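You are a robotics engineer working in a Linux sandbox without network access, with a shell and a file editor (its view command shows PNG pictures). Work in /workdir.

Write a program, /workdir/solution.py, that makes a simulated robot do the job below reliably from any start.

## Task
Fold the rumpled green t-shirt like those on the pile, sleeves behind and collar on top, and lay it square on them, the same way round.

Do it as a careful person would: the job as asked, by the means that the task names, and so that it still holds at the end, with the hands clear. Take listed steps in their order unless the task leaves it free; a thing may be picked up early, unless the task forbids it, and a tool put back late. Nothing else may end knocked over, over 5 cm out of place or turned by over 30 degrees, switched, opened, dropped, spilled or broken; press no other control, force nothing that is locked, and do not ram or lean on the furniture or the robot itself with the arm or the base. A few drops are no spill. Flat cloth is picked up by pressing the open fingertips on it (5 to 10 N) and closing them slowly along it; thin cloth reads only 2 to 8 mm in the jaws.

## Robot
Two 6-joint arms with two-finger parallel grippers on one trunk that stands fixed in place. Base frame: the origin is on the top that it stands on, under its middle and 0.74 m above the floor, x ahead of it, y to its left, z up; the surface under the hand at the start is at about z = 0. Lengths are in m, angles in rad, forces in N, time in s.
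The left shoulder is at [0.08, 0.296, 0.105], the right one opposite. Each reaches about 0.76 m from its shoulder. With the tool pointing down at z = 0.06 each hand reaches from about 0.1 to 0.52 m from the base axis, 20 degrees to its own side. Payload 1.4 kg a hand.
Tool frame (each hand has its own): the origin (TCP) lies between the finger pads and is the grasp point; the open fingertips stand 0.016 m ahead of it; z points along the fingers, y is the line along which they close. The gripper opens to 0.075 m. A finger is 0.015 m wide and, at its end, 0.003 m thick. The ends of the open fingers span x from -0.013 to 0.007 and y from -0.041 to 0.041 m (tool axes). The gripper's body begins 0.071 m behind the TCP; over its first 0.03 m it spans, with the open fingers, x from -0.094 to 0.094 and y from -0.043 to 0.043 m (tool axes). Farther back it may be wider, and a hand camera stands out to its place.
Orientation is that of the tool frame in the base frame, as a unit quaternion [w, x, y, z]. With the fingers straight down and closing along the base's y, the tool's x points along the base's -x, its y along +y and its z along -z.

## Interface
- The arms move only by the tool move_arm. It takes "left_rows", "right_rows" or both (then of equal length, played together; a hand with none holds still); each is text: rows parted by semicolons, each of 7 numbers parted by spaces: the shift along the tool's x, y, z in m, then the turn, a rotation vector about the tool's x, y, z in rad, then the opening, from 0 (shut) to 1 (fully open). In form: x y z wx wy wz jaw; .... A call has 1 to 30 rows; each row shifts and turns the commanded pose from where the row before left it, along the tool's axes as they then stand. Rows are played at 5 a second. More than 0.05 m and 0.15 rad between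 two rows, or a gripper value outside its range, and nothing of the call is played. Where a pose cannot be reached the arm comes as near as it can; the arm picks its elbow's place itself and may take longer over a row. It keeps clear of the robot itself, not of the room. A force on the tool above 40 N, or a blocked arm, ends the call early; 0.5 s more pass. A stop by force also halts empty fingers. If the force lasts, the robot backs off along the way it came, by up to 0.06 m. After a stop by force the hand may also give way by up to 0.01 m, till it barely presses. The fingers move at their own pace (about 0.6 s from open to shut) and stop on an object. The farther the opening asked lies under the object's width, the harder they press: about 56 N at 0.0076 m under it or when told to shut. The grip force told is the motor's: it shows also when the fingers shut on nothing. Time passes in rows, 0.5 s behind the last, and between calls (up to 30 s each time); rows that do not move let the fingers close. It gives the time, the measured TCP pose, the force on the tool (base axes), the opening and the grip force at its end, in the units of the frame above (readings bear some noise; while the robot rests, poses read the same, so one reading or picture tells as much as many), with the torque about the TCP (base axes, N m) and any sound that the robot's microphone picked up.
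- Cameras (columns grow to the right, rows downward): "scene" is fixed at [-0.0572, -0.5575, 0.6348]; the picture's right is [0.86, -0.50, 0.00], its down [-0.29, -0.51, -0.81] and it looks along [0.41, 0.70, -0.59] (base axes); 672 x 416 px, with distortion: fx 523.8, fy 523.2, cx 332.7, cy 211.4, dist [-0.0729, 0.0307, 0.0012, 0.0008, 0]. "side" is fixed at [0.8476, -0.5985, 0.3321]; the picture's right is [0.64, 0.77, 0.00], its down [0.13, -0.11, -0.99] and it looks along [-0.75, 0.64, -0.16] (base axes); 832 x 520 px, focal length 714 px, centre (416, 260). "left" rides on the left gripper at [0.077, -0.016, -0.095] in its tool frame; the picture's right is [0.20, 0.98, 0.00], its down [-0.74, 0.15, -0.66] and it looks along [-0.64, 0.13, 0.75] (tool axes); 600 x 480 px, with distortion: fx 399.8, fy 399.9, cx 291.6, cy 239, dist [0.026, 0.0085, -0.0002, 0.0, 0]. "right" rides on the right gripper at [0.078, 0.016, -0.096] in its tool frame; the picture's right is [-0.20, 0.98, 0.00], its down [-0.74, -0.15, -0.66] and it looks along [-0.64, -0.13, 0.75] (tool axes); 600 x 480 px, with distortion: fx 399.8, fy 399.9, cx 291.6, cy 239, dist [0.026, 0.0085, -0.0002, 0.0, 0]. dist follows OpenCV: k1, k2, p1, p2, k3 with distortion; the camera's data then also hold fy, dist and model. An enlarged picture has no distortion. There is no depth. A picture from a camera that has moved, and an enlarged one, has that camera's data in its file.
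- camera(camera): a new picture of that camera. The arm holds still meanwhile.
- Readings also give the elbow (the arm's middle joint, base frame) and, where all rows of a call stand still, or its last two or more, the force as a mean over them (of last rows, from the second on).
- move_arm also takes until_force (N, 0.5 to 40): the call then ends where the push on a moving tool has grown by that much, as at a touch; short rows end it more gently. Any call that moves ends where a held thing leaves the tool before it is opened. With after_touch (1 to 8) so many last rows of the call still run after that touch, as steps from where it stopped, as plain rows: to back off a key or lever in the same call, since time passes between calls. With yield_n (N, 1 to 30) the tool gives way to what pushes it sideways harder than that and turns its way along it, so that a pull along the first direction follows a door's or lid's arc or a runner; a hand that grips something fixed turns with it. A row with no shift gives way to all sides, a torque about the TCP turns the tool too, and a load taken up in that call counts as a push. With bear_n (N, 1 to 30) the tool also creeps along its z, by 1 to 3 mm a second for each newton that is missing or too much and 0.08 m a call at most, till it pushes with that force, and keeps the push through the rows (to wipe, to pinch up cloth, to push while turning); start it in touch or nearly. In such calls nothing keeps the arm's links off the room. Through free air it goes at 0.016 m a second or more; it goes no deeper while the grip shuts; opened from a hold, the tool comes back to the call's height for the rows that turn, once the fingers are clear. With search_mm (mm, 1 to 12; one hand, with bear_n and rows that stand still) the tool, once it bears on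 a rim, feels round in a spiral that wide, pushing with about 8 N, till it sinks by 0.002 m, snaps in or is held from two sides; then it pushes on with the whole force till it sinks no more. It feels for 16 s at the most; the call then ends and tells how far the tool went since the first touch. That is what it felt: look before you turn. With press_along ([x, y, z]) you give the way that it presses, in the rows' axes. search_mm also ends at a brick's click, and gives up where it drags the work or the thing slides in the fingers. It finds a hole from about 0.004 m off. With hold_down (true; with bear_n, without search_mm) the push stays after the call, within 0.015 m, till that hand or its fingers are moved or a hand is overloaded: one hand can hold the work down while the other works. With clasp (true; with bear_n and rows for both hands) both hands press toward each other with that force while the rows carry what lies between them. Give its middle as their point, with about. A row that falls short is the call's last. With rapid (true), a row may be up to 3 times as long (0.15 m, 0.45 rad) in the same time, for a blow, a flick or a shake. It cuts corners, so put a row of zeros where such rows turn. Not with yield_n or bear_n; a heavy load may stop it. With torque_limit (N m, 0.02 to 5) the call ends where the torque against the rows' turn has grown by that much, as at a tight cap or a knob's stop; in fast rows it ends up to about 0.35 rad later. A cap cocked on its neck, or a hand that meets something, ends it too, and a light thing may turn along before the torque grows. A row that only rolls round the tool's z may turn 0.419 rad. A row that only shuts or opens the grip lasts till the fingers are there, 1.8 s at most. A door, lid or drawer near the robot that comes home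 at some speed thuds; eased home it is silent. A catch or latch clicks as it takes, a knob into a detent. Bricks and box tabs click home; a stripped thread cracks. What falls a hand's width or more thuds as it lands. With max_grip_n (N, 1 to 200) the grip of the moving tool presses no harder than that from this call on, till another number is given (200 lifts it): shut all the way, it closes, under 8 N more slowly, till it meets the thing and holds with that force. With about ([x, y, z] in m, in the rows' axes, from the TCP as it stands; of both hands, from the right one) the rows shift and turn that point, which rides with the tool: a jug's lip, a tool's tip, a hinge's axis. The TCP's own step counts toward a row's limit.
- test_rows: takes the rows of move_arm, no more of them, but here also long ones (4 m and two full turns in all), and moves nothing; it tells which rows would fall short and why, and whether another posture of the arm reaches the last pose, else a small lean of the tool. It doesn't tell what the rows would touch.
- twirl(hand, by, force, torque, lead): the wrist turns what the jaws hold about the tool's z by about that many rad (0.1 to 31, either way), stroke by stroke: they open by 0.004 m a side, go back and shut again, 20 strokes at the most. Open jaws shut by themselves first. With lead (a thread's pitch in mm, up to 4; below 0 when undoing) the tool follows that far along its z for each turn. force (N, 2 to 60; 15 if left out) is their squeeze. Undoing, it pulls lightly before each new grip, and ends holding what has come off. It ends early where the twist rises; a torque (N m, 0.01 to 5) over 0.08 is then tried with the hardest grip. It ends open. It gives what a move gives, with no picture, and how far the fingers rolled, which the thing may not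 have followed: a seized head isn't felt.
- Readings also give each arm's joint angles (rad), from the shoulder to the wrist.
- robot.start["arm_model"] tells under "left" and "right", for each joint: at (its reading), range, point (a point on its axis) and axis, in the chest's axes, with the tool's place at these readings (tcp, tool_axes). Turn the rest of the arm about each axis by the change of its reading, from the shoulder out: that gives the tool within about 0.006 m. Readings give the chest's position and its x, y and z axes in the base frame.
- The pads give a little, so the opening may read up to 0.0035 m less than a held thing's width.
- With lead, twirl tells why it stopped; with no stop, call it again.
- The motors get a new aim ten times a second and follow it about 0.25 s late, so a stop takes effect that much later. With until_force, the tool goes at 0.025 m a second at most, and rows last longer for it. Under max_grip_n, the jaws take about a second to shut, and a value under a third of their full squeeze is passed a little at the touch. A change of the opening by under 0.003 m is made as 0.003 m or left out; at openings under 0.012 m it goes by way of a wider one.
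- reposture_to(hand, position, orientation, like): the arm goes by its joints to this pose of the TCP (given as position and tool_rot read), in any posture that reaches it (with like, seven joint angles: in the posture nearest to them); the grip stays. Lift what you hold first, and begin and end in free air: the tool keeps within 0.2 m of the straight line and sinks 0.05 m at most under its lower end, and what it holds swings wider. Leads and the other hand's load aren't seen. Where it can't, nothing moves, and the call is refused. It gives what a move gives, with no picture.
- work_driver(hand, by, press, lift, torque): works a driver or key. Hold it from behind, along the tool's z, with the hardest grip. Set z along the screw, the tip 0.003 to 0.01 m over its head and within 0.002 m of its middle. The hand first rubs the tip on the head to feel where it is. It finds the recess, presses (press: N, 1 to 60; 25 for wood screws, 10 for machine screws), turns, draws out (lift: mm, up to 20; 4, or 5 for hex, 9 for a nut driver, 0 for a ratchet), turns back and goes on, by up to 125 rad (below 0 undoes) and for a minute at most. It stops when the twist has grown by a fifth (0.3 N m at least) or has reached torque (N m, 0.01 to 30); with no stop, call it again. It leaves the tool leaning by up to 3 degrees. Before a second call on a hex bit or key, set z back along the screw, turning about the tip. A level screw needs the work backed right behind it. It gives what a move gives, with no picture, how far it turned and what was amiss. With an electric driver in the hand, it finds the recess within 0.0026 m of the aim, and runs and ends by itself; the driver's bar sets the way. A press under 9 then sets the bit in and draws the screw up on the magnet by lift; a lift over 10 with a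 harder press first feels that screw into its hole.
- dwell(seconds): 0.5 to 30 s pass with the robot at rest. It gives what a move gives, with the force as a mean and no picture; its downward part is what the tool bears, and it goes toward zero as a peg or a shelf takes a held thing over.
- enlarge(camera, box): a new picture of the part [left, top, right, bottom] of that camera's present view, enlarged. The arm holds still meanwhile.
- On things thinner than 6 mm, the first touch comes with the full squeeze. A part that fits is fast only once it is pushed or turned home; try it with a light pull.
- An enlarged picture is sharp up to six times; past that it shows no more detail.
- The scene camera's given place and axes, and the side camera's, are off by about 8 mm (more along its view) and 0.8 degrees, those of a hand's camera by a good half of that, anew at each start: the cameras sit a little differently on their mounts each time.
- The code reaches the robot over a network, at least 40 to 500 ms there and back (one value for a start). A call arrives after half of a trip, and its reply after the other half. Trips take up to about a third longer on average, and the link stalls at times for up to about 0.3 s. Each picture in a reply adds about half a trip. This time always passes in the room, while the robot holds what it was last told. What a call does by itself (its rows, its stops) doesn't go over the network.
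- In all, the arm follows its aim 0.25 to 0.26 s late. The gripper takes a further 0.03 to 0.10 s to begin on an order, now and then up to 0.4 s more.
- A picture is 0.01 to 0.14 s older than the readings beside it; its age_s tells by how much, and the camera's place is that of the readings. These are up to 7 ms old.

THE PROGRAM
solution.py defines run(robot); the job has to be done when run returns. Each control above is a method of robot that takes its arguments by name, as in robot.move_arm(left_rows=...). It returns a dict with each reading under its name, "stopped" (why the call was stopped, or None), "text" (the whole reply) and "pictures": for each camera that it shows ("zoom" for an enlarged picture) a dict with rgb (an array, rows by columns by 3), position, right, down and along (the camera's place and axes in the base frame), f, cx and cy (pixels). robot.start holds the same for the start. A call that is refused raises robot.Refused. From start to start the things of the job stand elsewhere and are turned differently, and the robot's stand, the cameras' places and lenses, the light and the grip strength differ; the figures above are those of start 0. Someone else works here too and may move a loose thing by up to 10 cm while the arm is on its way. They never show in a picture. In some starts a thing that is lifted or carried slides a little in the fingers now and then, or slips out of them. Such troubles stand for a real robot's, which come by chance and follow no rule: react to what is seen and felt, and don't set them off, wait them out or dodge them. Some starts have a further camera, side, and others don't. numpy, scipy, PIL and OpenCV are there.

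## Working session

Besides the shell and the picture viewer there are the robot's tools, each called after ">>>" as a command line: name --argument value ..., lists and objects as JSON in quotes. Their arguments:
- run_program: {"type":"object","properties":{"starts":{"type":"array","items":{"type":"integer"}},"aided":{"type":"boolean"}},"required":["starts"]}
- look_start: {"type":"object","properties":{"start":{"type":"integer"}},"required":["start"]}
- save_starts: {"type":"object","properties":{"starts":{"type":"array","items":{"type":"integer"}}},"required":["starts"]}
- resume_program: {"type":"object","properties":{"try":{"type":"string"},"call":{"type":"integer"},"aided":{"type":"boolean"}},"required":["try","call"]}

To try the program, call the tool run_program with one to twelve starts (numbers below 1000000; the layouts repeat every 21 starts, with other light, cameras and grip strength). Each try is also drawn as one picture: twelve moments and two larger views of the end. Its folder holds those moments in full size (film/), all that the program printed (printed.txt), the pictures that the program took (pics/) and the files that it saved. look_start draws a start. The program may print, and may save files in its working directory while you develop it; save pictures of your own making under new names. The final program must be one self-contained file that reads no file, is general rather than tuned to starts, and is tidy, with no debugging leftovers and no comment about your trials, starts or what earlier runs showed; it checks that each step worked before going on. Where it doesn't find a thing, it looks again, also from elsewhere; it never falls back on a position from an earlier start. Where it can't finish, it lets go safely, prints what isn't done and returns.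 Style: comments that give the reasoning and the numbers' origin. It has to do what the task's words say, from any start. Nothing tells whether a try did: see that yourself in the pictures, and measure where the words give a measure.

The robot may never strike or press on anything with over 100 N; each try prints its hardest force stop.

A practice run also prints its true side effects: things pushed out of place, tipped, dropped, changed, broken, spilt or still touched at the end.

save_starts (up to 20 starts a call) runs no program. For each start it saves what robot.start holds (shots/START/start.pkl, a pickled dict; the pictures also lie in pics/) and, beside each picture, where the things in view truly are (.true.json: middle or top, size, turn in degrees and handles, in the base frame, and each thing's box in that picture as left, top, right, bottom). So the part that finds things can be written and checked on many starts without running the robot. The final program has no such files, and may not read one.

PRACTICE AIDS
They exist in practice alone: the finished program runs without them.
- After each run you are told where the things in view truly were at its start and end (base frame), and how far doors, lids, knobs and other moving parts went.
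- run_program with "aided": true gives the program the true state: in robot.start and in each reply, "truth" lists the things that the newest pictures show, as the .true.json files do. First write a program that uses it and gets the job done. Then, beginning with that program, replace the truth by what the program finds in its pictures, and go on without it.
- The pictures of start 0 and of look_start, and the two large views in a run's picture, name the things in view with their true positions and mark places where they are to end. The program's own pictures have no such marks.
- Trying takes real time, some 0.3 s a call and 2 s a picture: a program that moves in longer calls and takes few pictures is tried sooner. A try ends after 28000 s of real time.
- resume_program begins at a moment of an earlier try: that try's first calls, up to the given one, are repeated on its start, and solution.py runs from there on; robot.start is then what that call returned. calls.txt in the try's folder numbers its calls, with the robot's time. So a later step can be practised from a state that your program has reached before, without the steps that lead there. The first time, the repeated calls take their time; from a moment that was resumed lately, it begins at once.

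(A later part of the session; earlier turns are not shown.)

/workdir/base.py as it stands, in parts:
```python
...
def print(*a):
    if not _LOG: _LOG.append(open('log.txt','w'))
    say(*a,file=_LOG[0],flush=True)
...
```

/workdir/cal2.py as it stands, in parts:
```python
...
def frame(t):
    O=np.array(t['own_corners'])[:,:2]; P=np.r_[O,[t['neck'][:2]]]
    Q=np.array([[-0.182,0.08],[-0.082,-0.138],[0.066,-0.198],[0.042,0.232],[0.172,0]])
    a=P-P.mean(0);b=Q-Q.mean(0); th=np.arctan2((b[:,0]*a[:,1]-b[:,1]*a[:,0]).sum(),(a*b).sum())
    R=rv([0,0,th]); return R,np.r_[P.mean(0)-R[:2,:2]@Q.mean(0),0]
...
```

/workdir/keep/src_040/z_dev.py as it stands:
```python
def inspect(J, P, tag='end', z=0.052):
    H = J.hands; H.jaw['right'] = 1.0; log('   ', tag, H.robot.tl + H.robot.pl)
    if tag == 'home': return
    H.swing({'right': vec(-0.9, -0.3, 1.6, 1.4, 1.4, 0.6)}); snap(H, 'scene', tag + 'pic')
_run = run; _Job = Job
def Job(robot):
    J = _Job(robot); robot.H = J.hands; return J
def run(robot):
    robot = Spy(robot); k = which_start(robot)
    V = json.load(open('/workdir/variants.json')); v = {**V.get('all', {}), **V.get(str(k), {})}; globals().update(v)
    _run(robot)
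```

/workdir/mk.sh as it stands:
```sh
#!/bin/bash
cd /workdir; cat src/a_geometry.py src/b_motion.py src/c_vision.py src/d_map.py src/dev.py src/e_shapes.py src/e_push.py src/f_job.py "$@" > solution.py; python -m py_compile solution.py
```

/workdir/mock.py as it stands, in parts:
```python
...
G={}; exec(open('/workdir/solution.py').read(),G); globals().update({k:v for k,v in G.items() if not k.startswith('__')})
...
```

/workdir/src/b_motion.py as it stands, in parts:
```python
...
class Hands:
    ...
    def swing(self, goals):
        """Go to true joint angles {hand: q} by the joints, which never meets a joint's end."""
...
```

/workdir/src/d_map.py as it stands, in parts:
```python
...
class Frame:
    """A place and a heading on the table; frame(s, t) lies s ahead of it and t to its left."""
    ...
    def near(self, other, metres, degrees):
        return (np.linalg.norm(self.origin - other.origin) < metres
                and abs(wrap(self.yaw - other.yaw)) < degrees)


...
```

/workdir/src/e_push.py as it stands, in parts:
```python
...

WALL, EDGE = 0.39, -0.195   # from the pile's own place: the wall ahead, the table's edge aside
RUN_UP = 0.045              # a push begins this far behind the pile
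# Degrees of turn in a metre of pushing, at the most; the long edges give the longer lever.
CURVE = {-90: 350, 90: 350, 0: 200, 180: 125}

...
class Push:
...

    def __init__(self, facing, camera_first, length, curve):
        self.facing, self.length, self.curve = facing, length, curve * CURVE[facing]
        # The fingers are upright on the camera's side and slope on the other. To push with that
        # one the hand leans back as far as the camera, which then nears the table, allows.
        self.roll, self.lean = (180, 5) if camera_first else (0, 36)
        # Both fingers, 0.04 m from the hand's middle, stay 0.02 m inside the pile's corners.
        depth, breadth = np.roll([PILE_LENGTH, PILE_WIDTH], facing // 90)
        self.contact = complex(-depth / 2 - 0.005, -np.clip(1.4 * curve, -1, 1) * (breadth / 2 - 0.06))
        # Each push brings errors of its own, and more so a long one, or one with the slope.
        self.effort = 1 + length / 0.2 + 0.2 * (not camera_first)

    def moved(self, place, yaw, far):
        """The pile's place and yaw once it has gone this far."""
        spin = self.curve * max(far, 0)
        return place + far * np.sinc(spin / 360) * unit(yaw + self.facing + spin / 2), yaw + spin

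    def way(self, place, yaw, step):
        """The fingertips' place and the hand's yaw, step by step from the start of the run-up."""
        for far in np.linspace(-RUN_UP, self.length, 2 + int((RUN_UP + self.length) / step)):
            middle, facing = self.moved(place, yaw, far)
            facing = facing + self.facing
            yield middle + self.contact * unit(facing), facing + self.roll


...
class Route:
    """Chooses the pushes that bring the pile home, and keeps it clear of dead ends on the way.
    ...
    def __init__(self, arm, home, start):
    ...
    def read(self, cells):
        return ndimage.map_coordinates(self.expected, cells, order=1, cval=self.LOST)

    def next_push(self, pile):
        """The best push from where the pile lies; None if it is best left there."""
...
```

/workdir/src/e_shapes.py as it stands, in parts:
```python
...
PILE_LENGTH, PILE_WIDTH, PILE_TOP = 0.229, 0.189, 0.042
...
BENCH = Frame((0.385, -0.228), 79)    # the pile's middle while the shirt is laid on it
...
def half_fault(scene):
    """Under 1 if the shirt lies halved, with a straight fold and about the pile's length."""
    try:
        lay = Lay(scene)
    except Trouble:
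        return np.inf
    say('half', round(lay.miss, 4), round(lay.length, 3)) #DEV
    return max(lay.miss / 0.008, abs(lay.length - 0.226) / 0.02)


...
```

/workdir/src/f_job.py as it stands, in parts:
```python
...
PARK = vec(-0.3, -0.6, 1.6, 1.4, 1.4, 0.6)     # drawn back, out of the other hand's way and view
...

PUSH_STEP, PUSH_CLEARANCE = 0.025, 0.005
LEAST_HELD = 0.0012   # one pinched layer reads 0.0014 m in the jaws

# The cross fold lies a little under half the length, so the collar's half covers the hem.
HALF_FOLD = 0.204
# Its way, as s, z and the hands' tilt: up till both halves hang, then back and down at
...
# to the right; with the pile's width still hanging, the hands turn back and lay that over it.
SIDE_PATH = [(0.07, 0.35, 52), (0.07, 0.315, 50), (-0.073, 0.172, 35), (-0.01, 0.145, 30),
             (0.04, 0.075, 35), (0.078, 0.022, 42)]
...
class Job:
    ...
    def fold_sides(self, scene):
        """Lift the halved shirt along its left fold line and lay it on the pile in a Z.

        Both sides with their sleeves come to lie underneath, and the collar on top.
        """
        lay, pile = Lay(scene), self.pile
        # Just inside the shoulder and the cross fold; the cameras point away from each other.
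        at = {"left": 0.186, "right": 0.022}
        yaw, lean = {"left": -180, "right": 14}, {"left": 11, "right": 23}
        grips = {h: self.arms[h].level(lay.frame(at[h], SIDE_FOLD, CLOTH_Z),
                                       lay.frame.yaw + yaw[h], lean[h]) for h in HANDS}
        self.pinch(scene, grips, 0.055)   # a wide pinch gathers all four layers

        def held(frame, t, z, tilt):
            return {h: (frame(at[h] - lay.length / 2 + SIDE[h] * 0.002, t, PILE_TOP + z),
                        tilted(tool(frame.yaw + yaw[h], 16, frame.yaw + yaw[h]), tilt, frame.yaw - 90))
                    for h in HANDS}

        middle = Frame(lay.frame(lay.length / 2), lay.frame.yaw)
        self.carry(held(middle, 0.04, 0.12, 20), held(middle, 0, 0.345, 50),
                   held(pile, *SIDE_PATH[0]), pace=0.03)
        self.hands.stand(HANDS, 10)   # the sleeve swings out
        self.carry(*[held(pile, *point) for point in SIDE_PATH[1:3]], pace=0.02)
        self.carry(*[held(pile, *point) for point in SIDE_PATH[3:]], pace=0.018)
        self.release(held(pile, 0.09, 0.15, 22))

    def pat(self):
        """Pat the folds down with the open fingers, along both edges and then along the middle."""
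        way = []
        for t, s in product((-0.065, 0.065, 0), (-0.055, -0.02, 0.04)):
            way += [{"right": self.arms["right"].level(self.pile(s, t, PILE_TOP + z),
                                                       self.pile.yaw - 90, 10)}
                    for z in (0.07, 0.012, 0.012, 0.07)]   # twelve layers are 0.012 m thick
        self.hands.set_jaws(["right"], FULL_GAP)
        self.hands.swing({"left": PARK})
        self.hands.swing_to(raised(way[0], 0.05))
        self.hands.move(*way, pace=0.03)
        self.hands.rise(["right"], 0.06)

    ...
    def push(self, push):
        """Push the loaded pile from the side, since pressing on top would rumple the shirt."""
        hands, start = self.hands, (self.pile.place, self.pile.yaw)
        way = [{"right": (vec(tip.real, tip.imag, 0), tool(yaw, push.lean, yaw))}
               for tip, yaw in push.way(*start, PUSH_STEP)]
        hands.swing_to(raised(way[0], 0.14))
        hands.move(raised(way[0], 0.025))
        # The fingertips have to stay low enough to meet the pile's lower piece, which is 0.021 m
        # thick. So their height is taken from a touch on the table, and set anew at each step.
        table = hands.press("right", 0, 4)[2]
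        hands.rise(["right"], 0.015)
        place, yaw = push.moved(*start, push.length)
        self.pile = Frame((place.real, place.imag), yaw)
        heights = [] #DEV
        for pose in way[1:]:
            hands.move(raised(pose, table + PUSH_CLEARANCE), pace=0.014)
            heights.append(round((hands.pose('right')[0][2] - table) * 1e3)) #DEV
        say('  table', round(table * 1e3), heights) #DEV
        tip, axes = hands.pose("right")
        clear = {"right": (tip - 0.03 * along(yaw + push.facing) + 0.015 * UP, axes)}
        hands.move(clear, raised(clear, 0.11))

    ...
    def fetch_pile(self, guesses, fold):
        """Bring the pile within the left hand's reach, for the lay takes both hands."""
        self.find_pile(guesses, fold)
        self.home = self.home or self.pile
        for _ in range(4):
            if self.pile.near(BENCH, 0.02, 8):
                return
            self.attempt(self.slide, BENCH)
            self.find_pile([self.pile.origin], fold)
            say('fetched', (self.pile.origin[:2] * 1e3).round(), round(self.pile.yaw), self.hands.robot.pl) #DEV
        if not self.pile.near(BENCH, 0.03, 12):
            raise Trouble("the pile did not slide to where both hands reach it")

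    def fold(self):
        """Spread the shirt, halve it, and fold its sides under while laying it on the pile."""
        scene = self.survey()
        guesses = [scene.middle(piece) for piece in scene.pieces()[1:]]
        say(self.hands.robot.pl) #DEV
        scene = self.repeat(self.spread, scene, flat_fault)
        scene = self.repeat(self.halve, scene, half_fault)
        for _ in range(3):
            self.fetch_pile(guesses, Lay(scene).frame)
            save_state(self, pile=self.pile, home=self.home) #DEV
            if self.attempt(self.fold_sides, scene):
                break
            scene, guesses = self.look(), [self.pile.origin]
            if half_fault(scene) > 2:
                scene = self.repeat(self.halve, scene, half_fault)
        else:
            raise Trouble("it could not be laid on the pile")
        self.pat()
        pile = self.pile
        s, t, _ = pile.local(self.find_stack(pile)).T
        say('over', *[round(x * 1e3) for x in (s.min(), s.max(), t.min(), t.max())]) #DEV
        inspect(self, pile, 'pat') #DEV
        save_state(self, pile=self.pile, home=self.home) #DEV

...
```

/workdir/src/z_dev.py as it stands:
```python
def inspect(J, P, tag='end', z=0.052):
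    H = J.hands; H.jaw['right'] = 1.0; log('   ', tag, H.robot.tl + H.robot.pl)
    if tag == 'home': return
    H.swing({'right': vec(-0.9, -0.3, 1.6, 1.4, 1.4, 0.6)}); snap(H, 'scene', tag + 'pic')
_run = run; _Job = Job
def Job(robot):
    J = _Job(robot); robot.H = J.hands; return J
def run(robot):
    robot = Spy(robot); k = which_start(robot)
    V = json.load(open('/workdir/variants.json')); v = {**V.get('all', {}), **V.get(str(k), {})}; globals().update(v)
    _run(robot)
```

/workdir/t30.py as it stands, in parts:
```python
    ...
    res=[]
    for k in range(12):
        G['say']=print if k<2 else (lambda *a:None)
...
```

```bash
cd /workdir && for s in 0 2 3 4 10 23 9; do echo "== $s"; tac runs/040_start$s/log.txt | sed '/^gaps/q' | tac | sed -n '1p;4,7p' | cut -c1-150; done
```

```text
== 0
gaps 0.0054 0.0059
[154] 23s t=282.7 n=14   | l [ 480 -148  223] F[ 1 -2  2] g5.1/23 | r [ 440 -312  211] F[-2  1 -4] g5.4/23
[155] 28s t=286.0 n=13   | l [ 343 -121   61] F[ 1 -1 -1] g5.1/22 | r [ 305 -277   74] F[2 0 3] g5.4/22
[156] 39s t=291.6 n=1   | l [ 341 -118   58] F[ 1 -1  0] g22.1/0 | r [ 304 -277   73] F[1 0 1] g22.4/0
[157] 12s t=293.9 n=7   | l [ 321 -110  187] F[ 2 -6  2] g22.1/0 | r [ 283 -276  186] F[ 0  1 -2] g22.4/0
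== 2
gaps 0.006 0.0036
[136] 22s t=256.5 n=14   | l [ 471 -179  221] F[ 0 -2  1] g5.7/25 | r [ 432 -343  219] F[0 0 0] g3.3/25
[137] 28s t=259.9 n=13   | l [ 331 -146   63] F[ 2 -3  0] g5.7/25 | r [ 287 -308   65] F[ 1 -1  3] g3.3/26
[138] 13s t=261.9 n=1   | l [ 332 -146   63] F[0 0 0] g21.6/0 | r [ 285 -309   62] F[-1  1  0] g22.2/0
[139] 9s t=264.3 n=7   | l [ 310 -142  183] F[ 1 -5  1] g21.6/0 | r [ 274 -302  189] F[ 0  0 -2] g22.2/0
== 3
gaps 0.0059 0.0059
[153] 26s t=303.6 n=14   | l [ 474 -172  221] F[-1 -2  0] g5.9/46 | r [ 440 -333  215] F[-3  3 -4] g5.2/23
[154] 30s t=307.2 n=13   | l [ 341 -142   61] F[ 1 -8  1] g5.9/46 | r [ 299 -303   68] F[2 0 2] g5.2/23
[155] 42s t=313.1 n=1   | l [ 341 -139   59] F[ 1 -2  0] g21.8/0 | r [ 296 -306   63] F[0 0 0] g22.2/0
[156] 12s t=315.4 n=7   | l [ 320 -134  183] F[ 0 -1 -1] g21.8/0 | r [ 279 -304  188] F[-1  2 -2] g22.2/0
== 4
gaps 0.007 0.0052
[115] 27s t=206.4 n=14   | l [ 477 -151  223] F[-2  2 -1] g6.3/27 | r [ 448 -318  215] F[-3  0 -2] g4.8/24
[116] 32s t=209.9 n=14   | l [ 336 -131   64] F[ 0 -1  1] g6.3/26 | r [ 308 -291   69] F[1 0 2] g4.8/24
[117] 44s t=215.5 n=1   | l [ 333 -128   60] F[ 0  0 -1] g22.2/0 | r [ 306 -291   68] F[0 0 1] g21.8/0
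[118] 11s t=217.5 n=7   | l [ 314 -126  181] F[ 0 -3  0] g22.2/0 | r [ 284 -292  185] F[-2  1 -2] g21.8/0
== 10
gaps 0.0068 0.0056
[145] 31s t=270.0 n=14   | l [ 476 -182  217] F[-3  2 -2] g6.6/37 | r [ 425 -347  215] F[-3  1 -1] g5.3/21
[146] 33s t=273.4 n=13   | l [ 339 -145   64] F[ 3 -5  1] g6.6/38 | r [ 286 -301   68] F[1 1 2] g5.3/21
[147] 43s t=279.5 n=1   | l [ 340 -145   65] F[0 0 0] g21.6/0 | r [ 286 -301   67] F[0 0 1] g22.3/0
[148] 14s t=281.6 n=6   | l [ 317 -132  188] F[ 1 -4  2] g21.6/0 | r [ 267 -295  188] F[-2  2 -3] g22.3/0
== 23
gaps 0.006 0.006
[142] 23s t=250.0 n=14   | l [ 475 -182  224] F[ 0 -1  2] g6.0/25 | r [ 424 -342  218] F[-2  2 -2] g5.5/24
[143] 27s t=253.3 n=13   | l [ 343 -141   59] F[ 3 -4  0] g6.0/24 | r [ 289 -296   67] F[ 1 -2  2] g5.5/24
[144] 47s t=259.3 n=1   | l [ 343 -142   60] F[ 0 -1 -1] g21.8/0 | r [ 288 -296   64] F[ 1 -1  2] g22.4/0
[145] 9s t=261.3 n=7   | l [ 323 -127  184] F[-3  4 -4] g21.8/0 | r [ 266 -292  185] F[-1  1 -3] g22.4/0
== 9
gaps 0.0055 0.0065
[162] 26s t=315.4 n=14   | l [ 472 -170  226] F[-1  2  1] g5.3/24 | r [ 434 -332  220] F[1 2 2] g6.0/23
[163] 40s t=318.8 n=13   | l [ 336 -136   59] F[ 2 -6  0] g5.0/24 | r [ 293 -294   64] F[ 2 -1  2] g6.0/23
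[164] 14s t=320.4 n=1   | l [ 337 -137   60] F[ 1 -1  1] g22.1/0 | r [ 293 -295   63] F[0 0 0] g22.1/0
[165] 8s t=322.7 n=7   | l [ 316 -122  185] F[ 0  2 -2] g22.1/0 | r [ 275 -295  185] F[-1  1 -4] g22.1/0
```

```bash
cd /workdir && python - <<'E'
p='/workdir/src/e_push.py'; s=open(p).read()
i=s.index('    def __init__(self, facing, camera_first'); j=s.index('    def moved(')
s=s[:i]+'''    def __init__(self, facing, camera_first, length, curve):
        self.facing, self.length, self.curve = facing, length, curve * CURVE[facing]
        # The fingers are upright on the camera's side and slope on the other. To push with that
        # one the hand leans back as far as the camera, which then nears the table, allows; the
        # fingertips' leading corner then stands 0.012 m ahead and as much higher.
        self.roll, self.lean = (180, 5) if camera_first else (0, 36)
        ahead, self.clearance = (0.002, 0.005) if camera_first else (0.014, 0.003)
        # Off the middle, the push turns the pile. Both fingers, 0.04 m from the hand's middle,
        # stay 0.02 m inside its corners.
        depth, breadth = np.roll([PILE_LENGTH, PILE_WIDTH], facing // 90)
        aside = np.clip(1.4 * curve, -1, 1)
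        self.contact = complex(-depth / 2 - ahead, -aside * (breadth / 2 - 0.06))
        # A leaned wrist gives way, and so does the line of the shoulders: turn 8 degrees more.
        self.roll += aside * (8 if facing == 180 or not camera_first else 1)
        # Each push brings errors of its own, and more so a long one, or one with the slope.
        self.effort = 1 + length / 0.2 + 0.2 * (not camera_first)

'''+s[j:]
s=s.replace("CURVE = {-90: 350, 90: 350, 0: 200, 180: 125}","CURVE = {-90: 320, 90: 320, 0: 180, 180: 110}")
open(p,'w').write(s)
p='/workdir/src/f_job.py'; s=open(p).read()
s=s.replace("PUSH_STEP, PUSH_CLEARANCE = 0.025, 0.005\n","").replace("push.way(*start, PUSH_STEP)","push.way(*start, 0.025)").replace("table + PUSH_CLEARANCE","table + push.clearance")
s=s.replace("HALF_FOLD = 0.204","HALF_FOLD = 0.2")
s=s.replace("[(0.07, 0.35, 52), (0.07, 0.315, 50), (-0.073, 0.172, 35),","[(0.072, 0.35, 52), (0.072, 0.312, 50), (-0.07, 0.169, 35),")
s=s.replace("""        middle = Frame(lay.frame(lay.length / 2), lay.frame.yaw)
""","""        middle = Frame(lay.frame(lay.length / 2), lay.frame.yaw)
        pile = Frame(pile(0.007), pile.yaw)   # bent twice, the cross fold grows toward its end
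""")
s=s.replace("if self.pile.near(BENCH, 0.02, 8):","if self.pile.near(BENCH, 0.015, 8):")
s=s.replace("""        self.pat()
        pile = self.pile
""","""        self.hands.swing({"left": PARK}); inspect(self, self.pile, 'laid') #DEV
        self.pat()
        inspect(self, self.pile, 'first'); self.pat(*PAT2) #DEV
        pile = self.pile
""")
s=s.replace("def pat(self):","def pat(self, ts=(-0.065, 0.065, 0), ss=(-0.055, -0.02, 0.04), low=0.012):").replace("product((-0.065, 0.065, 0), (-0.055, -0.02, 0.04))","product(ts, ss)").replace("(0.07, 0.012, 0.012, 0.07)]","(0.07, low, low, 0.07)]")
open(p,'w').write(s)
p='/workdir/src/e_shapes.py'; s=open(p).read()
s=s.replace("abs(lay.length - 0.226)","abs(lay.length - PILE_LENGTH)")
open(p,'w').write(s)
E
echo '{"all":{"PAT2":[[-0.075,-0.045,0.08,0.05],[-0.06,-0.03,0.02,0.05],0.006]}}' > variants.json; ./mk.sh src/z_dev.py; sed -i 's/range(12)/range(10)/' t30.py; python t30.py | grep -v "^$"
```

```text
== (0.506, -0.296) 0.8 (24, 20, 22)
plan 3.4 -90 36 135 -35
plan 3.1 -90 36 125 -24
[(1, 3, 7), (1, 9, -4), (1, 9, 5), (1, 9, 2), (1, 3, 6), (1, 17, -4), (1, 31, -1), (1, 14, -8), (1, 13, -11), (1, 21, -4)] {'w45': '-0.045 lw2', 'self': '0.070 r', 'mast': '0.047 rcam', 'ik': '-0.000 r', 'jump': '-0.173 r', 'elbow': '1.205 r'}
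== (0.541, -0.331) 0.9 (26, 22, 22)
plan 5.1 -90 36 145 -46
plan 3.6 -90 36 75 0
plan 4.0 -90 36 185 -36
plan 3.5 -90 36 35 0
[(2, 20, 4), (2, 8, 0), (1, 23, -2), (1, 8, 9), (1, 6, 4), (1, 31, -2), (2, 11, -1), (1, 29, 1), (1, 11, -5), (1, 6, 8)] {'w45': '0.111 lbody', 'self': '0.068 r', 'mast': '0.044 rcam', 'ik': '-0.000 r', 'jump': '-0.181 r', 'elbow': '0.936 r'}
== (0.298, -0.417) 1.3 (21, 28, 31)
plan 7.2 90 5 135 -43
plan 5.4 -90 5 195 -50
plan 7.0 90 5 155 -50
plan 5.4 -90 5 135 -43
plan 4.2 -90 5 145 -9
plan 3.0 180 5 35 -1
[(2, 21, -3), (4, 2, -1), (3, 17, -6), (3, 5, 2), (3, 14, 1), (4, 15, 0), (3, 21, -3), (4, 8, -6), (3, 24, 5), (3, 23, -3)] {'w0': '-0.027 rw2', 'self': '0.049 r', 'mast': '0.073 rbody', 'ik': '-0.000 r', 'jump': '-0.213 r', 'elbow': '0.896 r'}
== (0.248, -0.467) 1.7 (25, 31, 31)
plan 8.8 180 5 145 -16
plan 6.9 90 5 125 -40
plan 4.6 -90 5 175 -22
plan 2.9 180 5 55 -4
plan 8.9 180 5 125 -14
plan 6.8 90 5 115 -37
plan 4.8 -90 5 205 -26
[(4, 13, 1), (3, 23, 7), (4, 10, -5), (4, 17, 2), (4, 21, 1), (4, 7, 4), (4, 12, 2), (4, 8, -2), (4, 9, -1), (4, 15, -1)] {'w0': '0.005 rw2', 'self': '0.018 r', 'mast': '0.090 rbody', 'ik': '-0.000 r', 'jump': '-0.190 r', 'elbow': '0.889 r'}
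== (0.198, -0.517) 2.0 (28, 35, 31)
plan 10.0 180 5 255 -28
plan 8.0 180 5 145 -16
plan 6.5 0 5 175 -32
plan 5.2 180 5 95 -10
plan 10.8 180 5 265 -29
plan 19.3 0 5 225 41
plan 12.9 0 5 105 -15
plan 9.9 180 5 265 -29
plan 7.7 180 5 195 -21
plan 5.7 0 5 105 -19
plan 3.3 180 5 105 -12
[(4, 12, 16), (7, 3, 5), (5, 12, 8), (4, 14, 11), (4, 13, 6), (4, 4, 13), (4, 10, 5), (5, 21, 7), (4, 17, 8), (6, 9, 0)] {'w0': '0.025 rw2', 'self': '0.052 r', 'mast': '0.119 relbow', 'ik': '-0.000 r', 'jump': '-0.204 r', 'elbow': '0.923 r'}
```

```bash
cd /workdir && sed -i 's/WALL, EDGE = 0.39, -0.195  /WALL, EDGE = 0.395, -0.195 /; s/RUN_UP = 0.045 /RUN_UP = 0.04  /' src/e_push.py && ./mk.sh src/z_dev.py && cat > t31.py <<'E'
exec(open('/workdir/t24.py').read().split("if __name__")[0])
import time,sys
rng=np.random.default_rng(1); arm=H.arms['right']; G['say']=lambda *a:None
for c,a in (((.248,-.467),1),((.198,-.517),1),((.215,-.515),3),((.185,-.525),-1)):
    P=Frame(c,a); R=Route(arm,P,BENCH); res=[]
    for k in range(50):
        S=Frame(BENCH.origin+np.r_[rng.normal(0,.007,2),0],76+rng.normal(0,3)); seq=[]
        for i in range(10):
            p=R.next_push(S)
            if p is None: break
            q,y=p.moved(S.place,S.yaw,p.length); sp=y-S.yaw; seq.append((p.facing,p.lean,round(p.length*1e3),round(sp)))
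            q+=complex(*rng.normal(0,.005+.03*p.length,2)); y+=rng.normal(0,3)-sp*rng.uniform(-.1,.2); S=Frame((q.real,q.imag),y)
        res.append((i,round(abs(S.place-P.place)*1e3),round(S.yaw-a)))
        if k<3 or res[-1][1]>32 or abs(res[-1][2])>22: print('  ',seq,res[-1])
    r=np.abs(res); print(c,'mean',r.mean(0).round(1),'max',r.max(0))
E
time python t31.py
```

```text
   [(90, 5, 105, -34), (180, 5, 85, -9), (-90, 5, 265, -51), (180, 5, 65, 7)] (4, 5, -4)
   [(90, 5, 105, -34), (-90, 5, 225, -58), (-90, 5, 85, 5), (180, 5, 75, 8), (-90, 5, 35, -4)] (5, 13, -2)
   [(90, 5, 105, -34), (-90, 5, 225, -58), (-90, 5, 95, 18), (180, 5, 75, 3)] (4, 3, -5)
(0.248, -0.467) mean [ 4.1 11.7  3.3] max [ 5 24 15]
   [(180, 5, 245, -27), (180, 5, 145, -16), (0, 5, 155, -28), (180, 5, 95, -10)] (4, 10, 13)
   [(180, 5, 255, -28), (180, 5, 185, -20), (0, 5, 165, -24), (180, 5, 75, -8)] (4, 22, 1)
   [(180, 5, 185, -16), (180, 5, 265, -23), (0, 5, 135, -24)] (3, 20, 6)
(0.198, -0.517) mean [ 4.1 13.4  7.1] max [ 6 24 21]
   [(180, 5, 145, -6), (90, 5, 135, -43), (-90, 5, 245, -47), (180, 5, 75, 8)] (4, 25, -10)
   [(180, 5, 235, -26), (180, 5, 175, -19), (0, 5, 145, -26), (180, 5, 85, -9)] (4, 3, 5)
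   [(180, 5, 135, -6), (180, 5, 255, -28), (0, 5, 105, -19), (90, 5, 35, -11), (180, 5, 105, -12)] (5, 8, 7)
(0.215, -0.515) mean [ 3.9 12.7  6.7] max [ 5 25 18]
   [(180, 5, 255, -28), (180, 5, 145, -16), (0, 5, 125, -23), (180, 5, 85, -9)] (4, 10, 6)
   [(180, 5, 255, -28), (180, 5, 125, -14), (0, 5, 105, -19), (180, 5, 95, -10)] (4, 15, 6)
   [(180, 5, 255, -28), (180, 5, 225, -25), (0, 5, 145, -26)] (3, 7, 3)
(0.185, -0.525) mean [ 4.  12.1  6.3] max [ 6 24 17]
real	1m20.724s
user	1m20.319s
sys	0m0.511s
```

>>> run_program --starts '[9,17,2,23,3,10,0,4,1,6,8,12]' --aided true

```text
start 9: the program ran to its end; ended at 599 s after 310 calls; force stops 0; side effects: none; picture: runs/042_start9/film.png
truly, at the start (base frame, m): green t-shirt middle [0.221, -0.092, 0.009], its own corners (two of the hem, then the upper outer ends) [[0.087, 0.056, 0.002], [0.09, -0.184, 0.002], [0.199, -0.3, 0.002], [0.354, 0.102, 0.003]], the middle of its top edge [0.378, -0.162, 0.002], 64% lying open; folded green t-shirt middle [0.198, -0.517, 0.031], turned -89.0 degrees; folded green t-shirt middle [0.209, -0.524, 0.01], turned -91.0 degrees
truly, at the end (base frame, m): green t-shirt middle [0.202, -0.498, 0.053], its own corners (two of the hem, then the upper outer ends) [[0.269, -0.484, 0.05], [0.274, -0.504, 0.043], [0.19, -0.46, 0.043], [0.248, -0.454, 0.043]], the middle of its top edge [0.318, -0.505, 0.043], 29% lying open; folded green t-shirt middle [0.21, -0.509, 0.031], turned -83.0 degrees; folded green t-shirt middle [0.214, -0.506, 0.01], turned -82.0 degrees
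 pile [198, -517, -89.0]
flat 0.0124 0.391
flat 0.004 0.403
half 0.0056 0.219
fetched [ 375. -221.] 63  pile [360, -225, -28.0]
fetched [ 388. -230.] 68  pile [374, -235, -22.0]
fetched [ 389. -231.] 77  pile [375, -236, -14.0]
state 163
stack [ 383. -228.] 72 0.216 0.19  pile [375, -236, -14.0]
over -122 112 -92 104
state 207
plan 9.2 180 5 175 -15
  table 2 [2, 7, 7, 6, 5, 5, 6, 5, 6]
stack [ 298. -380.] 54 0.218 0.19  pile [289, -385, -32.0]
plan 7.4 180 5 265 -17
  table 0 [7, 8, 7, 5, 4, 5, 5, 5, 5, 6, 6, 6, 6]
stack [ 100. -560.] 34 0.221 0.193  pile [92, -562, -51.0]
plan 4.0 0 5 125 -23
  table 10 [7, 7, 7, 5, 6, 5, 7]
stack [ 222. -494.] 23 0.218 0.192  pile [207, -501, -64.0]
plan 5.7 180 5 85 -9
  table 2 [7, 5, 6, 6, 7, 5]
stack [ 140. -508.] 9 0.219 0.194  pile [127, -513, -76.0]
plan 4.3 0 5 75 -3
  table 7 [9, 7, 6, 5, 6]
stack [ 229. -501.] 3 0.218 0.193  pile [210, -509, -83.0]
home [ 214. -520.] 2

start 17: the program ran to its end; ended at 475 s after 230 calls; force stops 0; side effects: none; picture: runs/042_start17/film.png
truly, at the start (base frame, m): green t-shirt middle [0.279, -0.172, 0.009], its own corners (two of the hem, then the upper outer ends) [[0.107, -0.072, 0.002], [0.182, -0.3, 0.002], [0.322, -0.377, 0.002], [0.347, 0.054, 0.003]], the middle of its top edge [0.45, -0.191, 0.002], 64% lying open; folded green t-shirt middle [0.198, -0.517, 0.031], turned -89.0 degrees
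truly, at the end (base frame, m): green t-shirt middle [0.169, -0.51, 0.053], its own corners (two of the hem, then the upper outer ends) [[0.245, -0.475, 0.043], [0.243, -0.485, 0.043], [0.179, -0.497, 0.042], [0.221, -0.522, 0.055]], the middle of its top edge [0.283, -0.498, 0.043], 28% lying open; folded green t-shirt middle [0.183, -0.522, 0.031], turned -74.0 degrees; folded green t-shirt middle [0.187, -0.525, 0.01], turned -76.0 degrees
 pile [198, -517, -89.0]
flat 0.0028 0.415
half 0.0042 0.227
fetched [ 375. -230.] 67  pile [366, -245, -24.0]
fetched [ 385. -229.] 76  pile [377, -245, -16.0]
state 118
stack [ 374. -226.] 74 0.222 0.191  pile [377, -245, -16.0]
over -121 113 -88 109
state 163
plan 9.1 180 5 215 -19
  table 4 [2, 5, 8, 7, 6, 5, 4, 5, 5, 5, 6]
stack [ 271. -405.] 50 0.222 0.191  pile [266, -423, -39.0]
plan 7.1 180 5 215 -14
  table 2 [8, 7, 5, 6, 5, 5, 6, 6, 6, 6, 6]
stack [ 103. -543.] 31 0.225 0.193  pile [94, -554, -59.0]
plan 5.2 0 5 95 -17
  table 8 [7, 8, 5, 4, 6, 5]
stack [ 197. -501.] 15 0.221 0.19  pile [183, -522, -74.0]
home [ 219. -508.] 3

start 2: the program ran to its end; ended at 494 s after 253 calls; force stops 0; side effects: none; picture: runs/042_start2/film.png
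truly, at the start (base frame, m): green t-shirt middle [0.291, -0.058, 0.009], its own corners (two of the hem, then the upper outer ends) [[0.174, 0.104, 0.002], [0.151, -0.135, 0.002], [0.247, -0.262, 0.002], [0.444, 0.121, 0.003]], the middle of its top edge [0.44, -0.145, 0.002], 63% lying open; folded green t-shirt middle [0.248, -0.467, 0.031], turned -89.0 degrees; folded green t-shirt middle [0.259, -0.474, 0.01], turned -91.0 degrees
truly, at the end (base frame, m): green t-shirt middle [0.26, -0.474, 0.054], its own corners (two of the hem, then the upper outer ends) [[0.326, -0.456, 0.052], [0.33, -0.465, 0.047], [0.315, -0.44, 0.043], [0.299, -0.502, 0.06]], the middle of its top edge [0.373, -0.478, 0.031], 27% lying open; folded green t-shirt middle [0.254, -0.465, 0.031], turned -89.0 degrees; folded green t-shirt middle [0.264, -0.464, 0.01], turned -90.0 degrees
 pile [248, -467, -89.0]
flat 0.0021 0.417
half 0.0041 0.235
fetched [ 379. -225.] 63  pile [368, -222, -27.0]
fetched [ 385. -229.] 77  pile [375, -228, -13.0]
state 123
stack [ 381. -219.] 77 0.226 0.186  pile [375, -228, -13.0]
over -112 128 -92 101
state 172
plan 8.7 90 5 95 -30
  table 0 [1, 7, 7, 6, 6, 6]
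stack [ 286. -164.] 50 0.226 0.187  pile [276, -174, -40.0]
plan 7.1 -90 5 225 -72
  table 3 [5, 7, 10, 6, 4, 5, 5, 5, 5, 5, 5]
stack [ 330. -373.] -22 0.224 0.178  pile [314, -364, -109.0]
plan 4.5 -90 5 95 18
  table 0 [10, 7, 6, 4, 5, 5]
stack [ 303. -476.] -8 0.225 0.178  pile [289, -464, -96.0]
plan 2.6 180 5 45 5
  table -1 [4, 5, 7, 6]
stack [ 268. -476.] -1 0.224 0.179  pile [254, -465, -89.0]
home [ 254. -474.] 2

start 23: the program ran to its end; ended at 422 s after 231 calls; force stops 0; side effects: none; picture: runs/042_start23/film.png
truly, at the start (base frame, m): green t-shirt middle [0.291, -0.058, 0.009], its own corners (two of the hem, then the upper outer ends) [[0.174, 0.104, 0.002], [0.151, -0.135, 0.002], [0.247, -0.262, 0.002], [0.444, 0.121, 0.003]], the middle of its top edge [0.44, -0.145, 0.002], 63% lying open; folded green t-shirt middle [0.248, -0.467, 0.031], turned -89.0 degrees; folded green t-shirt middle [0.259, -0.474, 0.01], turned -91.0 degrees
truly, at the end (base frame, m): green t-shirt middle [0.255, -0.462, 0.053], its own corners (two of the hem, then the upper outer ends) [[0.345, -0.442, 0.045], [0.313, -0.474, 0.047], [0.302, -0.437, 0.042], [0.293, -0.507, 0.052]], the middle of its top edge [0.376, -0.477, 0.043], 30% lying open; folded green t-shirt middle [0.263, -0.467, 0.031], turned -101.0 degrees; folded green t-shirt middle [0.271, -0.467, 0.01], turned -99.0 degrees
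 pile [248, -467, -89.0]
flat 0.0039 0.419
half 0.0029 0.231
fetched [ 373. -226.] 58  pile [364, -224, -32.0]
fetched [ 387. -233.] 72  pile [378, -231, -18.0]
state 122
stack [ 380. -227.] 74 0.232 0.188  pile [378, -231, -18.0]
over -124 123 -88 107
state 164
plan 8.6 90 5 95 -30
  table -1 [2, 8, 7, 5, 5, 6]
stack [ 288. -166.] 47 0.233 0.189  pile [284, -176, -45.0]
plan 7.1 180 5 85 -9
  table 0 [1, 6, 8, 8, 6, 5]
stack [ 229. -212.] 29 0.229 0.189  pile [225, -220, -61.0]
plan 5.5 -90 5 265 -34
  table 3 [8, 6, 6, 6, 5, 4, 4, 4, 4, 5, 5, 5, 5]
stack [ 269. -471.] -10 0.235 0.187  pile [263, -467, -101.0]
home [ 252. -476.] 2

start 3: the program ran to its end; ended at 487 s after 231 calls; force stops 0; side effects: none; picture: runs/042_start3/film.png
truly, at the start (base frame, m): green t-shirt middle [0.274, -0.023, 0.009], its own corners (two of the hem, then the upper outer ends) [[0.162, 0.141, 0.002], [0.131, -0.097, 0.002], [0.224, -0.226, 0.002], [0.432, 0.151, 0.003]], the middle of its top edge [0.42, -0.115, 0.002], 64% lying open; folded green t-shirt middle [0.298, -0.417, 0.031], turned -89.0 degrees; folded green t-shirt middle [0.309, -0.424, 0.01], turned -91.0 degrees
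truly, at the end (base frame, m): green t-shirt middle [0.29, -0.417, 0.055], its own corners (two of the hem, then the upper outer ends) [[0.345, -0.405, 0.053], [0.355, -0.414, 0.043], [0.327, -0.407, 0.043], [0.32, -0.444, 0.061]], the middle of its top edge [0.405, -0.419, 0.044], 28% lying open; folded green t-shirt middle [0.296, -0.422, 0.031], turned -91.0 degrees; folded green t-shirt middle [0.306, -0.42, 0.01], turned -91.0 degrees
 pile [298, -417, -89.0]
flat 0.0016 0.43
half 0.0062 0.233
fetched [ 375. -229.] 56  pile [377, -227, -34.0]
fetched [ 390. -233.] 72  pile [394, -233, -19.0]
state 123
stack [ 385. -231.] 71 0.224 0.186  pile [394, -233, -19.0]
over -123 114 -94 103
state 168
plan 7.4 180 5 135 -15
  table 1 [1, 5, 7, 8, 6, 3, 4, 4]
stack [ 316. -349.] 57 0.226 0.188  pile [326, -347, -33.0]
plan 5.5 90 5 75 -24
  table 2 [4, 8, 6, 5, 5]
stack [ 256. -280.] 33 0.227 0.189  pile [268, -284, -56.0]
plan 3.2 -90 5 155 -30
  table 3 [7, 6, 7, 6, 4, 5, 5, 5]
stack [ 293. -427.] -3 0.226 0.187  pile [296, -422, -91.0]
home [ 293. -425.] 2

start 10: the program ran to its end; ended at 472 s after 238 calls; force stops 0; side effects: none; picture: runs/042_start10/film.png
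truly, at the start (base frame, m): green t-shirt middle [0.291, 0.029, 0.009], its own corners (two of the hem, then the upper outer ends) [[0.136, 0.155, 0.002], [0.176, -0.082, 0.002], [0.302, -0.179, 0.002], [0.392, 0.242, 0.003]], the middle of its top edge [0.457, -0.016, 0.002], 64% lying open; folded green t-shirt middle [0.298, -0.417, 0.031], turned -89.0 degrees; folded green t-shirt middle [0.309, -0.424, 0.01], turned -91.0 degrees
truly, at the end (base frame, m): green t-shirt middle [0.291, -0.428, 0.054], its own corners (two of the hem, then the upper outer ends) [[0.368, -0.412, 0.043], [0.369, -0.428, 0.043], [0.318, -0.404, 0.043], [0.315, -0.447, 0.054]], the middle of its top edge [0.406, -0.436, 0.04], 29% lying open; folded green t-shirt middle [0.29, -0.433, 0.031], turned -91.0 degrees; folded green t-shirt middle [0.301, -0.429, 0.01], turned -91.0 degrees
 pile [298, -417, -89.0]
flat 0.0027 0.415
half 0.0049 0.231
fetched [ 373. -234.] 50  pile [361, -235, -39.0]
fetched [ 390. -234.] 68  pile [380, -235, -23.0]
fetched [ 388. -233.] 75  pile [378, -234, -16.0]
state 126
stack [ 385. -222.] 76 0.22 0.2  pile [378, -234, -16.0]
over -108 122 -98 108
state 175
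plan 7.2 90 5 115 -37
  table -1 [4, 8, 7, 7, 6, 6, 6]
stack [ 280. -147.] 42 0.222 0.202  pile [267, -165, -50.0]
plan 5.5 -90 5 225 -58
  table 3 [8, 5, 7, 7, 5, 5, 4, 5, 5, 5, 5]
stack [ 323. -361.] -16 0.221 0.198  pile [303, -358, -107.0]
plan 2.8 -90 5 65 17
  table 2 [9, 8, 6, 5, 5]
stack [ 308. -435.] 1 0.222 0.197  pile [290, -433, -91.0]
home [ 306. -419.] 2

start 0: the program ran to its end; ended at 496 s after 250 calls; force stops 0; side effects: none; picture: runs/042_start0/film.png
truly, at the start (base frame, m): green t-shirt middle [0.252, 0.024, 0.009], its own corners (two of the hem, then the upper outer ends) [[0.054, 0.009, 0.002], [0.245, -0.136, 0.002], [0.403, -0.12, 0.002], [0.18, 0.248, 0.003]], the middle of its top edge [0.404, 0.105, 0.002], 64% lying open; folded green t-shirt middle [0.506, -0.296, 0.031], turned -44.0 degrees; folded green t-shirt middle [0.519, -0.294, 0.01], turned -46.0 degrees
truly, at the end (base frame, m): green t-shirt middle [0.471, -0.311, 0.052], its own corners (two of the hem, then the upper outer ends) [[0.512, -0.21, 0.047], [0.518, -0.265, 0.043], [0.46, -0.283, 0.043], [0.483, -0.269, 0.043]], the middle of its top edge [0.565, -0.246, 0.043], 29% lying open; folded green t-shirt middle [0.478, -0.298, 0.031], turned -49.0 degrees; folded green t-shirt middle [0.485, -0.289, 0.01], turned -46.0 degrees
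 pile [506, -296, -44.0]
flat 0.0043 0.403
flat 0.0056 0.393
flat 0.0046 0.397
half 0.0036 0.216
fetched [ 391. -212.] 79  pile [395, -192, -7.0]
fetched [ 384. -222.] 79  pile [389, -202, -7.0]
state 169
stack [ 381. -223.] 79 0.216 0.206  pile [389, -202, -7.0]
over -125 110 -102 108
state 211
plan 5.7 180 5 35 -4
  table 1 [2, 5, 7, 6]
stack [ 367. -262.] 74 0.217 0.207  pile [378, -239, -12.0]
plan 3.5 -90 36 135 -26
  table 12 [6, 3, 3, 4, 5, 5, 5, 5]
stack [ 470. -332.] 36 0.217 0.2  pile [478, -298, -49.0]
home [ 495. -326.] 43

start 4: the program ran to its end; ended at 371 s after 197 calls; force stops 0; side effects: none; picture: runs/042_start4/film.png
truly, at the start (base frame, m): green t-shirt middle [0.243, 0.03, 0.009], its own corners (two of the hem, then the upper outer ends) [[0.047, 0.069, 0.002], [0.193, -0.122, 0.002], [0.349, -0.15, 0.002], [0.233, 0.265, 0.003]], the middle of its top edge [0.41, 0.068, 0.002], 63% lying open; folded green t-shirt middle [0.541, -0.331, 0.031], turned -44.0 degrees; folded green t-shirt middle [0.554, -0.329, 0.01], turned -46.0 degrees
truly, at the end (base frame, m): green t-shirt middle [0.516, -0.346, 0.053], its own corners (two of the hem, then the upper outer ends) [[0.569, -0.275, 0.043], [0.567, -0.31, 0.044], [0.522, -0.304, 0.043], [0.557, -0.35, 0.05]], the middle of its top edge [0.616, -0.277, 0.043], 30% lying open; folded green t-shirt middle [0.526, -0.342, 0.031], turned -55.0 degrees; folded green t-shirt middle [0.533, -0.332, 0.01], turned -51.0 degrees
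 pile [541, -331, -44.0]
flat 0.001 0.395
half 0.0036 0.232
fetched [ 395. -211.] 79  pile [375, -205, -10.0]
fetched [ 385. -223.] 79  pile [364, -218, -11.0]
state 113
stack [ 378. -221.] 77 0.229 0.201  pile [365, -218, -11.0]
over -127 116 -95 109
state 156
plan 4.5 -90 36 215 -41
  table 11 [7, 2, 2, 2, 4, 7, 7, 7, 7, 6, 6]
stack [ 535. -333.] 21 0.229 0.197  pile [515, -325, -65.0]
plan 6.0 -90 36 35 11
  table 8 [3, 3, 5, 3]
stack [ 545. -352.] 33 0.228 0.194  pile [526, -342, -55.0]
home [ 559. -341.] 46

start 1: the program ran to its end; ended at 372 s after 205 calls; force stops 0; side effects: none; picture: runs/042_start1/film.png
truly, at the start (base frame, m): green t-shirt middle [0.238, 0.058, 0.009], its own corners (two of the hem, then the upper outer ends) [[0.043, 0.021, 0.002], [0.248, -0.102, 0.002], [0.404, -0.069, 0.002], [0.142, 0.273, 0.003]], the middle of its top edge [0.38, 0.155, 0.002], 63% lying open; folded green t-shirt middle [0.506, -0.296, 0.031], turned -44.0 degrees; folded green t-shirt middle [0.519, -0.294, 0.01], turned -46.0 degrees
truly, at the end (base frame, m): green t-shirt middle [0.49, -0.311, 0.054], its own corners (two of the hem, then the upper outer ends) [[0.532, -0.235, 0.044], [0.519, -0.253, 0.043], [0.521, -0.3, 0.042], [0.547, -0.31, 0.06]], the middle of its top edge [0.576, -0.233, 0.043], 27% lying open; folded green t-shirt middle [0.492, -0.305, 0.031], turned -46.0 degrees; folded green t-shirt middle [0.498, -0.294, 0.01], turned -45.0 degrees
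 pile [506, -296, -44.0]
flat 0.0011 0.416
half 0.0026 0.225
fetched [ 388. -213.] 82  pile [392, -212, -8.0]
fetched [ 382. -222.] 79  pile [385, -222, -10.0]
state 118
stack [ 373. -220.] 80 0.227 0.184  pile [385, -222, -10.0]
over -124 114 -86 105
state 163
plan 3.5 -90 36 155 -40
  table 10 [6, 4, 3, 2, 3, 5, 7, 8]
stack [ 477. -291.] 29 0.225 0.178  pile [479, -290, -60.0]
plan 4.4 -90 36 35 11
  table 7 [4, 5, 4, 2]
stack [ 490. -307.] 43 0.226 0.175  pile [492, -305, -46.0]
home [ 503. -300.] 45

start 6: the program ran to its end; ended at 392 s after 181 calls; force stops 0; side effects: none; picture: runs/042_start6/film.png
truly, at the start (base frame, m): green t-shirt middle [0.289, 0.022, 0.009], its own corners (two of the hem, then the upper outer ends) [[0.09, 0.015, 0.002], [0.275, -0.137, 0.002], [0.434, -0.128, 0.002], [0.226, 0.249, 0.003]], the middle of its top edge [0.444, 0.097, 0.002], 64% lying open; folded green t-shirt middle [0.506, -0.296, 0.031], turned -44.0 degrees; folded green t-shirt middle [0.519, -0.294, 0.01], turned -46.0 degrees
truly, at the end (base frame, m): green t-shirt middle [0.489, -0.291, 0.053], its own corners (two of the hem, then the upper outer ends) [[0.552, -0.232, 0.043], [0.563, -0.26, 0.044], [0.483, -0.255, 0.043], [0.532, -0.278, 0.05]], the middle of its top edge [0.588, -0.234, 0.043], 29% lying open; folded green t-shirt middle [0.497, -0.288, 0.031], turned -54.0 degrees; folded green t-shirt middle [0.507, -0.281, 0.01], turned -51.0 degrees
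 pile [506, -296, -44.0]
flat 0.0021 0.422
half 0.0052 0.23
fetched [ 386. -212.] 81  pile [374, -202, -8.0]
fetched [ 380. -222.] 79  pile [368, -213, -10.0]
state 114
stack [ 372. -223.] 79 0.224 0.192  pile [368, -213, -10.0]
over -124 111 -90 107
state 158
plan 3.7 -90 36 175 -34
  table 12 [7, 3, 3, 3, 5, 7, 7, 7, 6]
stack [ 508. -302.] 32 0.223 0.186  pile [497, -288, -54.0]
home [ 516. -311.] 44

start 8: the program ran to its end; ended at 420 s after 232 calls; force stops 0; side effects: none; picture: runs/042_start8/film.png
truly, at the start (base frame, m): green t-shirt middle [0.244, -0.036, 0.009], its own corners (two of the hem, then the upper outer ends) [[0.055, -0.098, 0.002], [0.275, -0.193, 0.002], [0.425, -0.14, 0.002], [0.119, 0.164, 0.003]], the middle of its top edge [0.371, 0.08, 0.002], 64% lying open; folded green t-shirt middle [0.506, -0.296, 0.031], turned -44.0 degrees; folded green t-shirt middle [0.519, -0.294, 0.01], turned -46.0 degrees
truly, at the end (base frame, m): green t-shirt middle [0.493, -0.303, 0.054], its own corners (two of the hem, then the upper outer ends) [[0.527, -0.246, 0.043], [0.51, -0.25, 0.043], [0.494, -0.27, 0.042], [0.52, -0.27, 0.053]], the middle of its top edge [0.579, -0.215, 0.044], 29% lying open; folded green t-shirt middle [0.506, -0.298, 0.031], turned -39.0 degrees; folded green t-shirt middle [0.503, -0.28, 0.01], turned -38.0 degrees
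 pile [506, -296, -44.0]
flat 0.0067 0.42
flat 0.0024 0.4
A step has to be done again: stopped in row 16 (left hand): the held thing left the tool; the commanded pose is now the measured one
half 0.0021 0.227
fetched [ 387. -210.] 83  pile [391, -205, -6.0]
fetched [ 379. -221.] 79  pile [384, -217, -9.0]
state 149
stack [ 374. -220.] 77 0.234 0.19  pile [384, -217, -9.0]
over -135 117 -94 103
state 194
plan 3.9 -90 36 145 -37
  table 7 [9, 3, 5, 5, 5, 6, 6, 5]
stack [ 485. -287.] 36 0.235 0.187  pile [490, -281, -48.0]
plan 3.0 -90 36 35 9
  table 6 [10, 7, 1, 0]
stack [ 500. -307.] 48 0.233 0.185  pile [506, -298, -39.0]
home [ 501. -306.] 45

start 12: the program ran to its end; ended at 406 s after 184 calls; force stops 0; side effects: none; picture: runs/042_start12/film.png
truly, at the start (base frame, m): green t-shirt middle [0.219, -0.058, 0.009], its own corners (two of the hem, then the upper outer ends) [[0.033, -0.127, 0.002], [0.256, -0.214, 0.002], [0.404, -0.155, 0.002], [0.088, 0.138, 0.003]], the middle of its top edge [0.343, 0.062, 0.002], 64% lying open; folded green t-shirt middle [0.506, -0.296, 0.031], turned -44.0 degrees; folded green t-shirt middle [0.519, -0.294, 0.01], turned -46.0 degrees
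truly, at the end (base frame, m): green t-shirt middle [0.486, -0.291, 0.053], its own corners (two of the hem, then the upper outer ends) [[0.517, -0.238, 0.049], [0.556, -0.263, 0.045], [0.504, -0.252, 0.042], [0.519, -0.285, 0.052]], the middle of its top edge [0.579, -0.216, 0.044], 31% lying open; folded green t-shirt middle [0.49, -0.289, 0.031], turned -53.0 degrees; folded green t-shirt middle [0.496, -0.28, 0.01], turned -49.0 degrees
 pile [506, -296, -44.0]
flat 0.0014 0.429
half 0.0042 0.232
fetched [ 390. -213.] 82  pile [378, -210, -6.0]
fetched [ 381. -222.] 79  pile [369, -220, -9.0]
state 111
stack [ 375. -216.] 81 0.225 0.203  pile [369, -220, -9.0]
over -116 119 -96 112
state 160
plan 3.9 -90 36 165 -42
  table 7 [6, 3, 3, 5, 6, 6, 6, 6, 7]
stack [ 508. -292.] 35 0.224 0.201  pile [490, -289, -53.0]
home [ 517. -302.] 45
```

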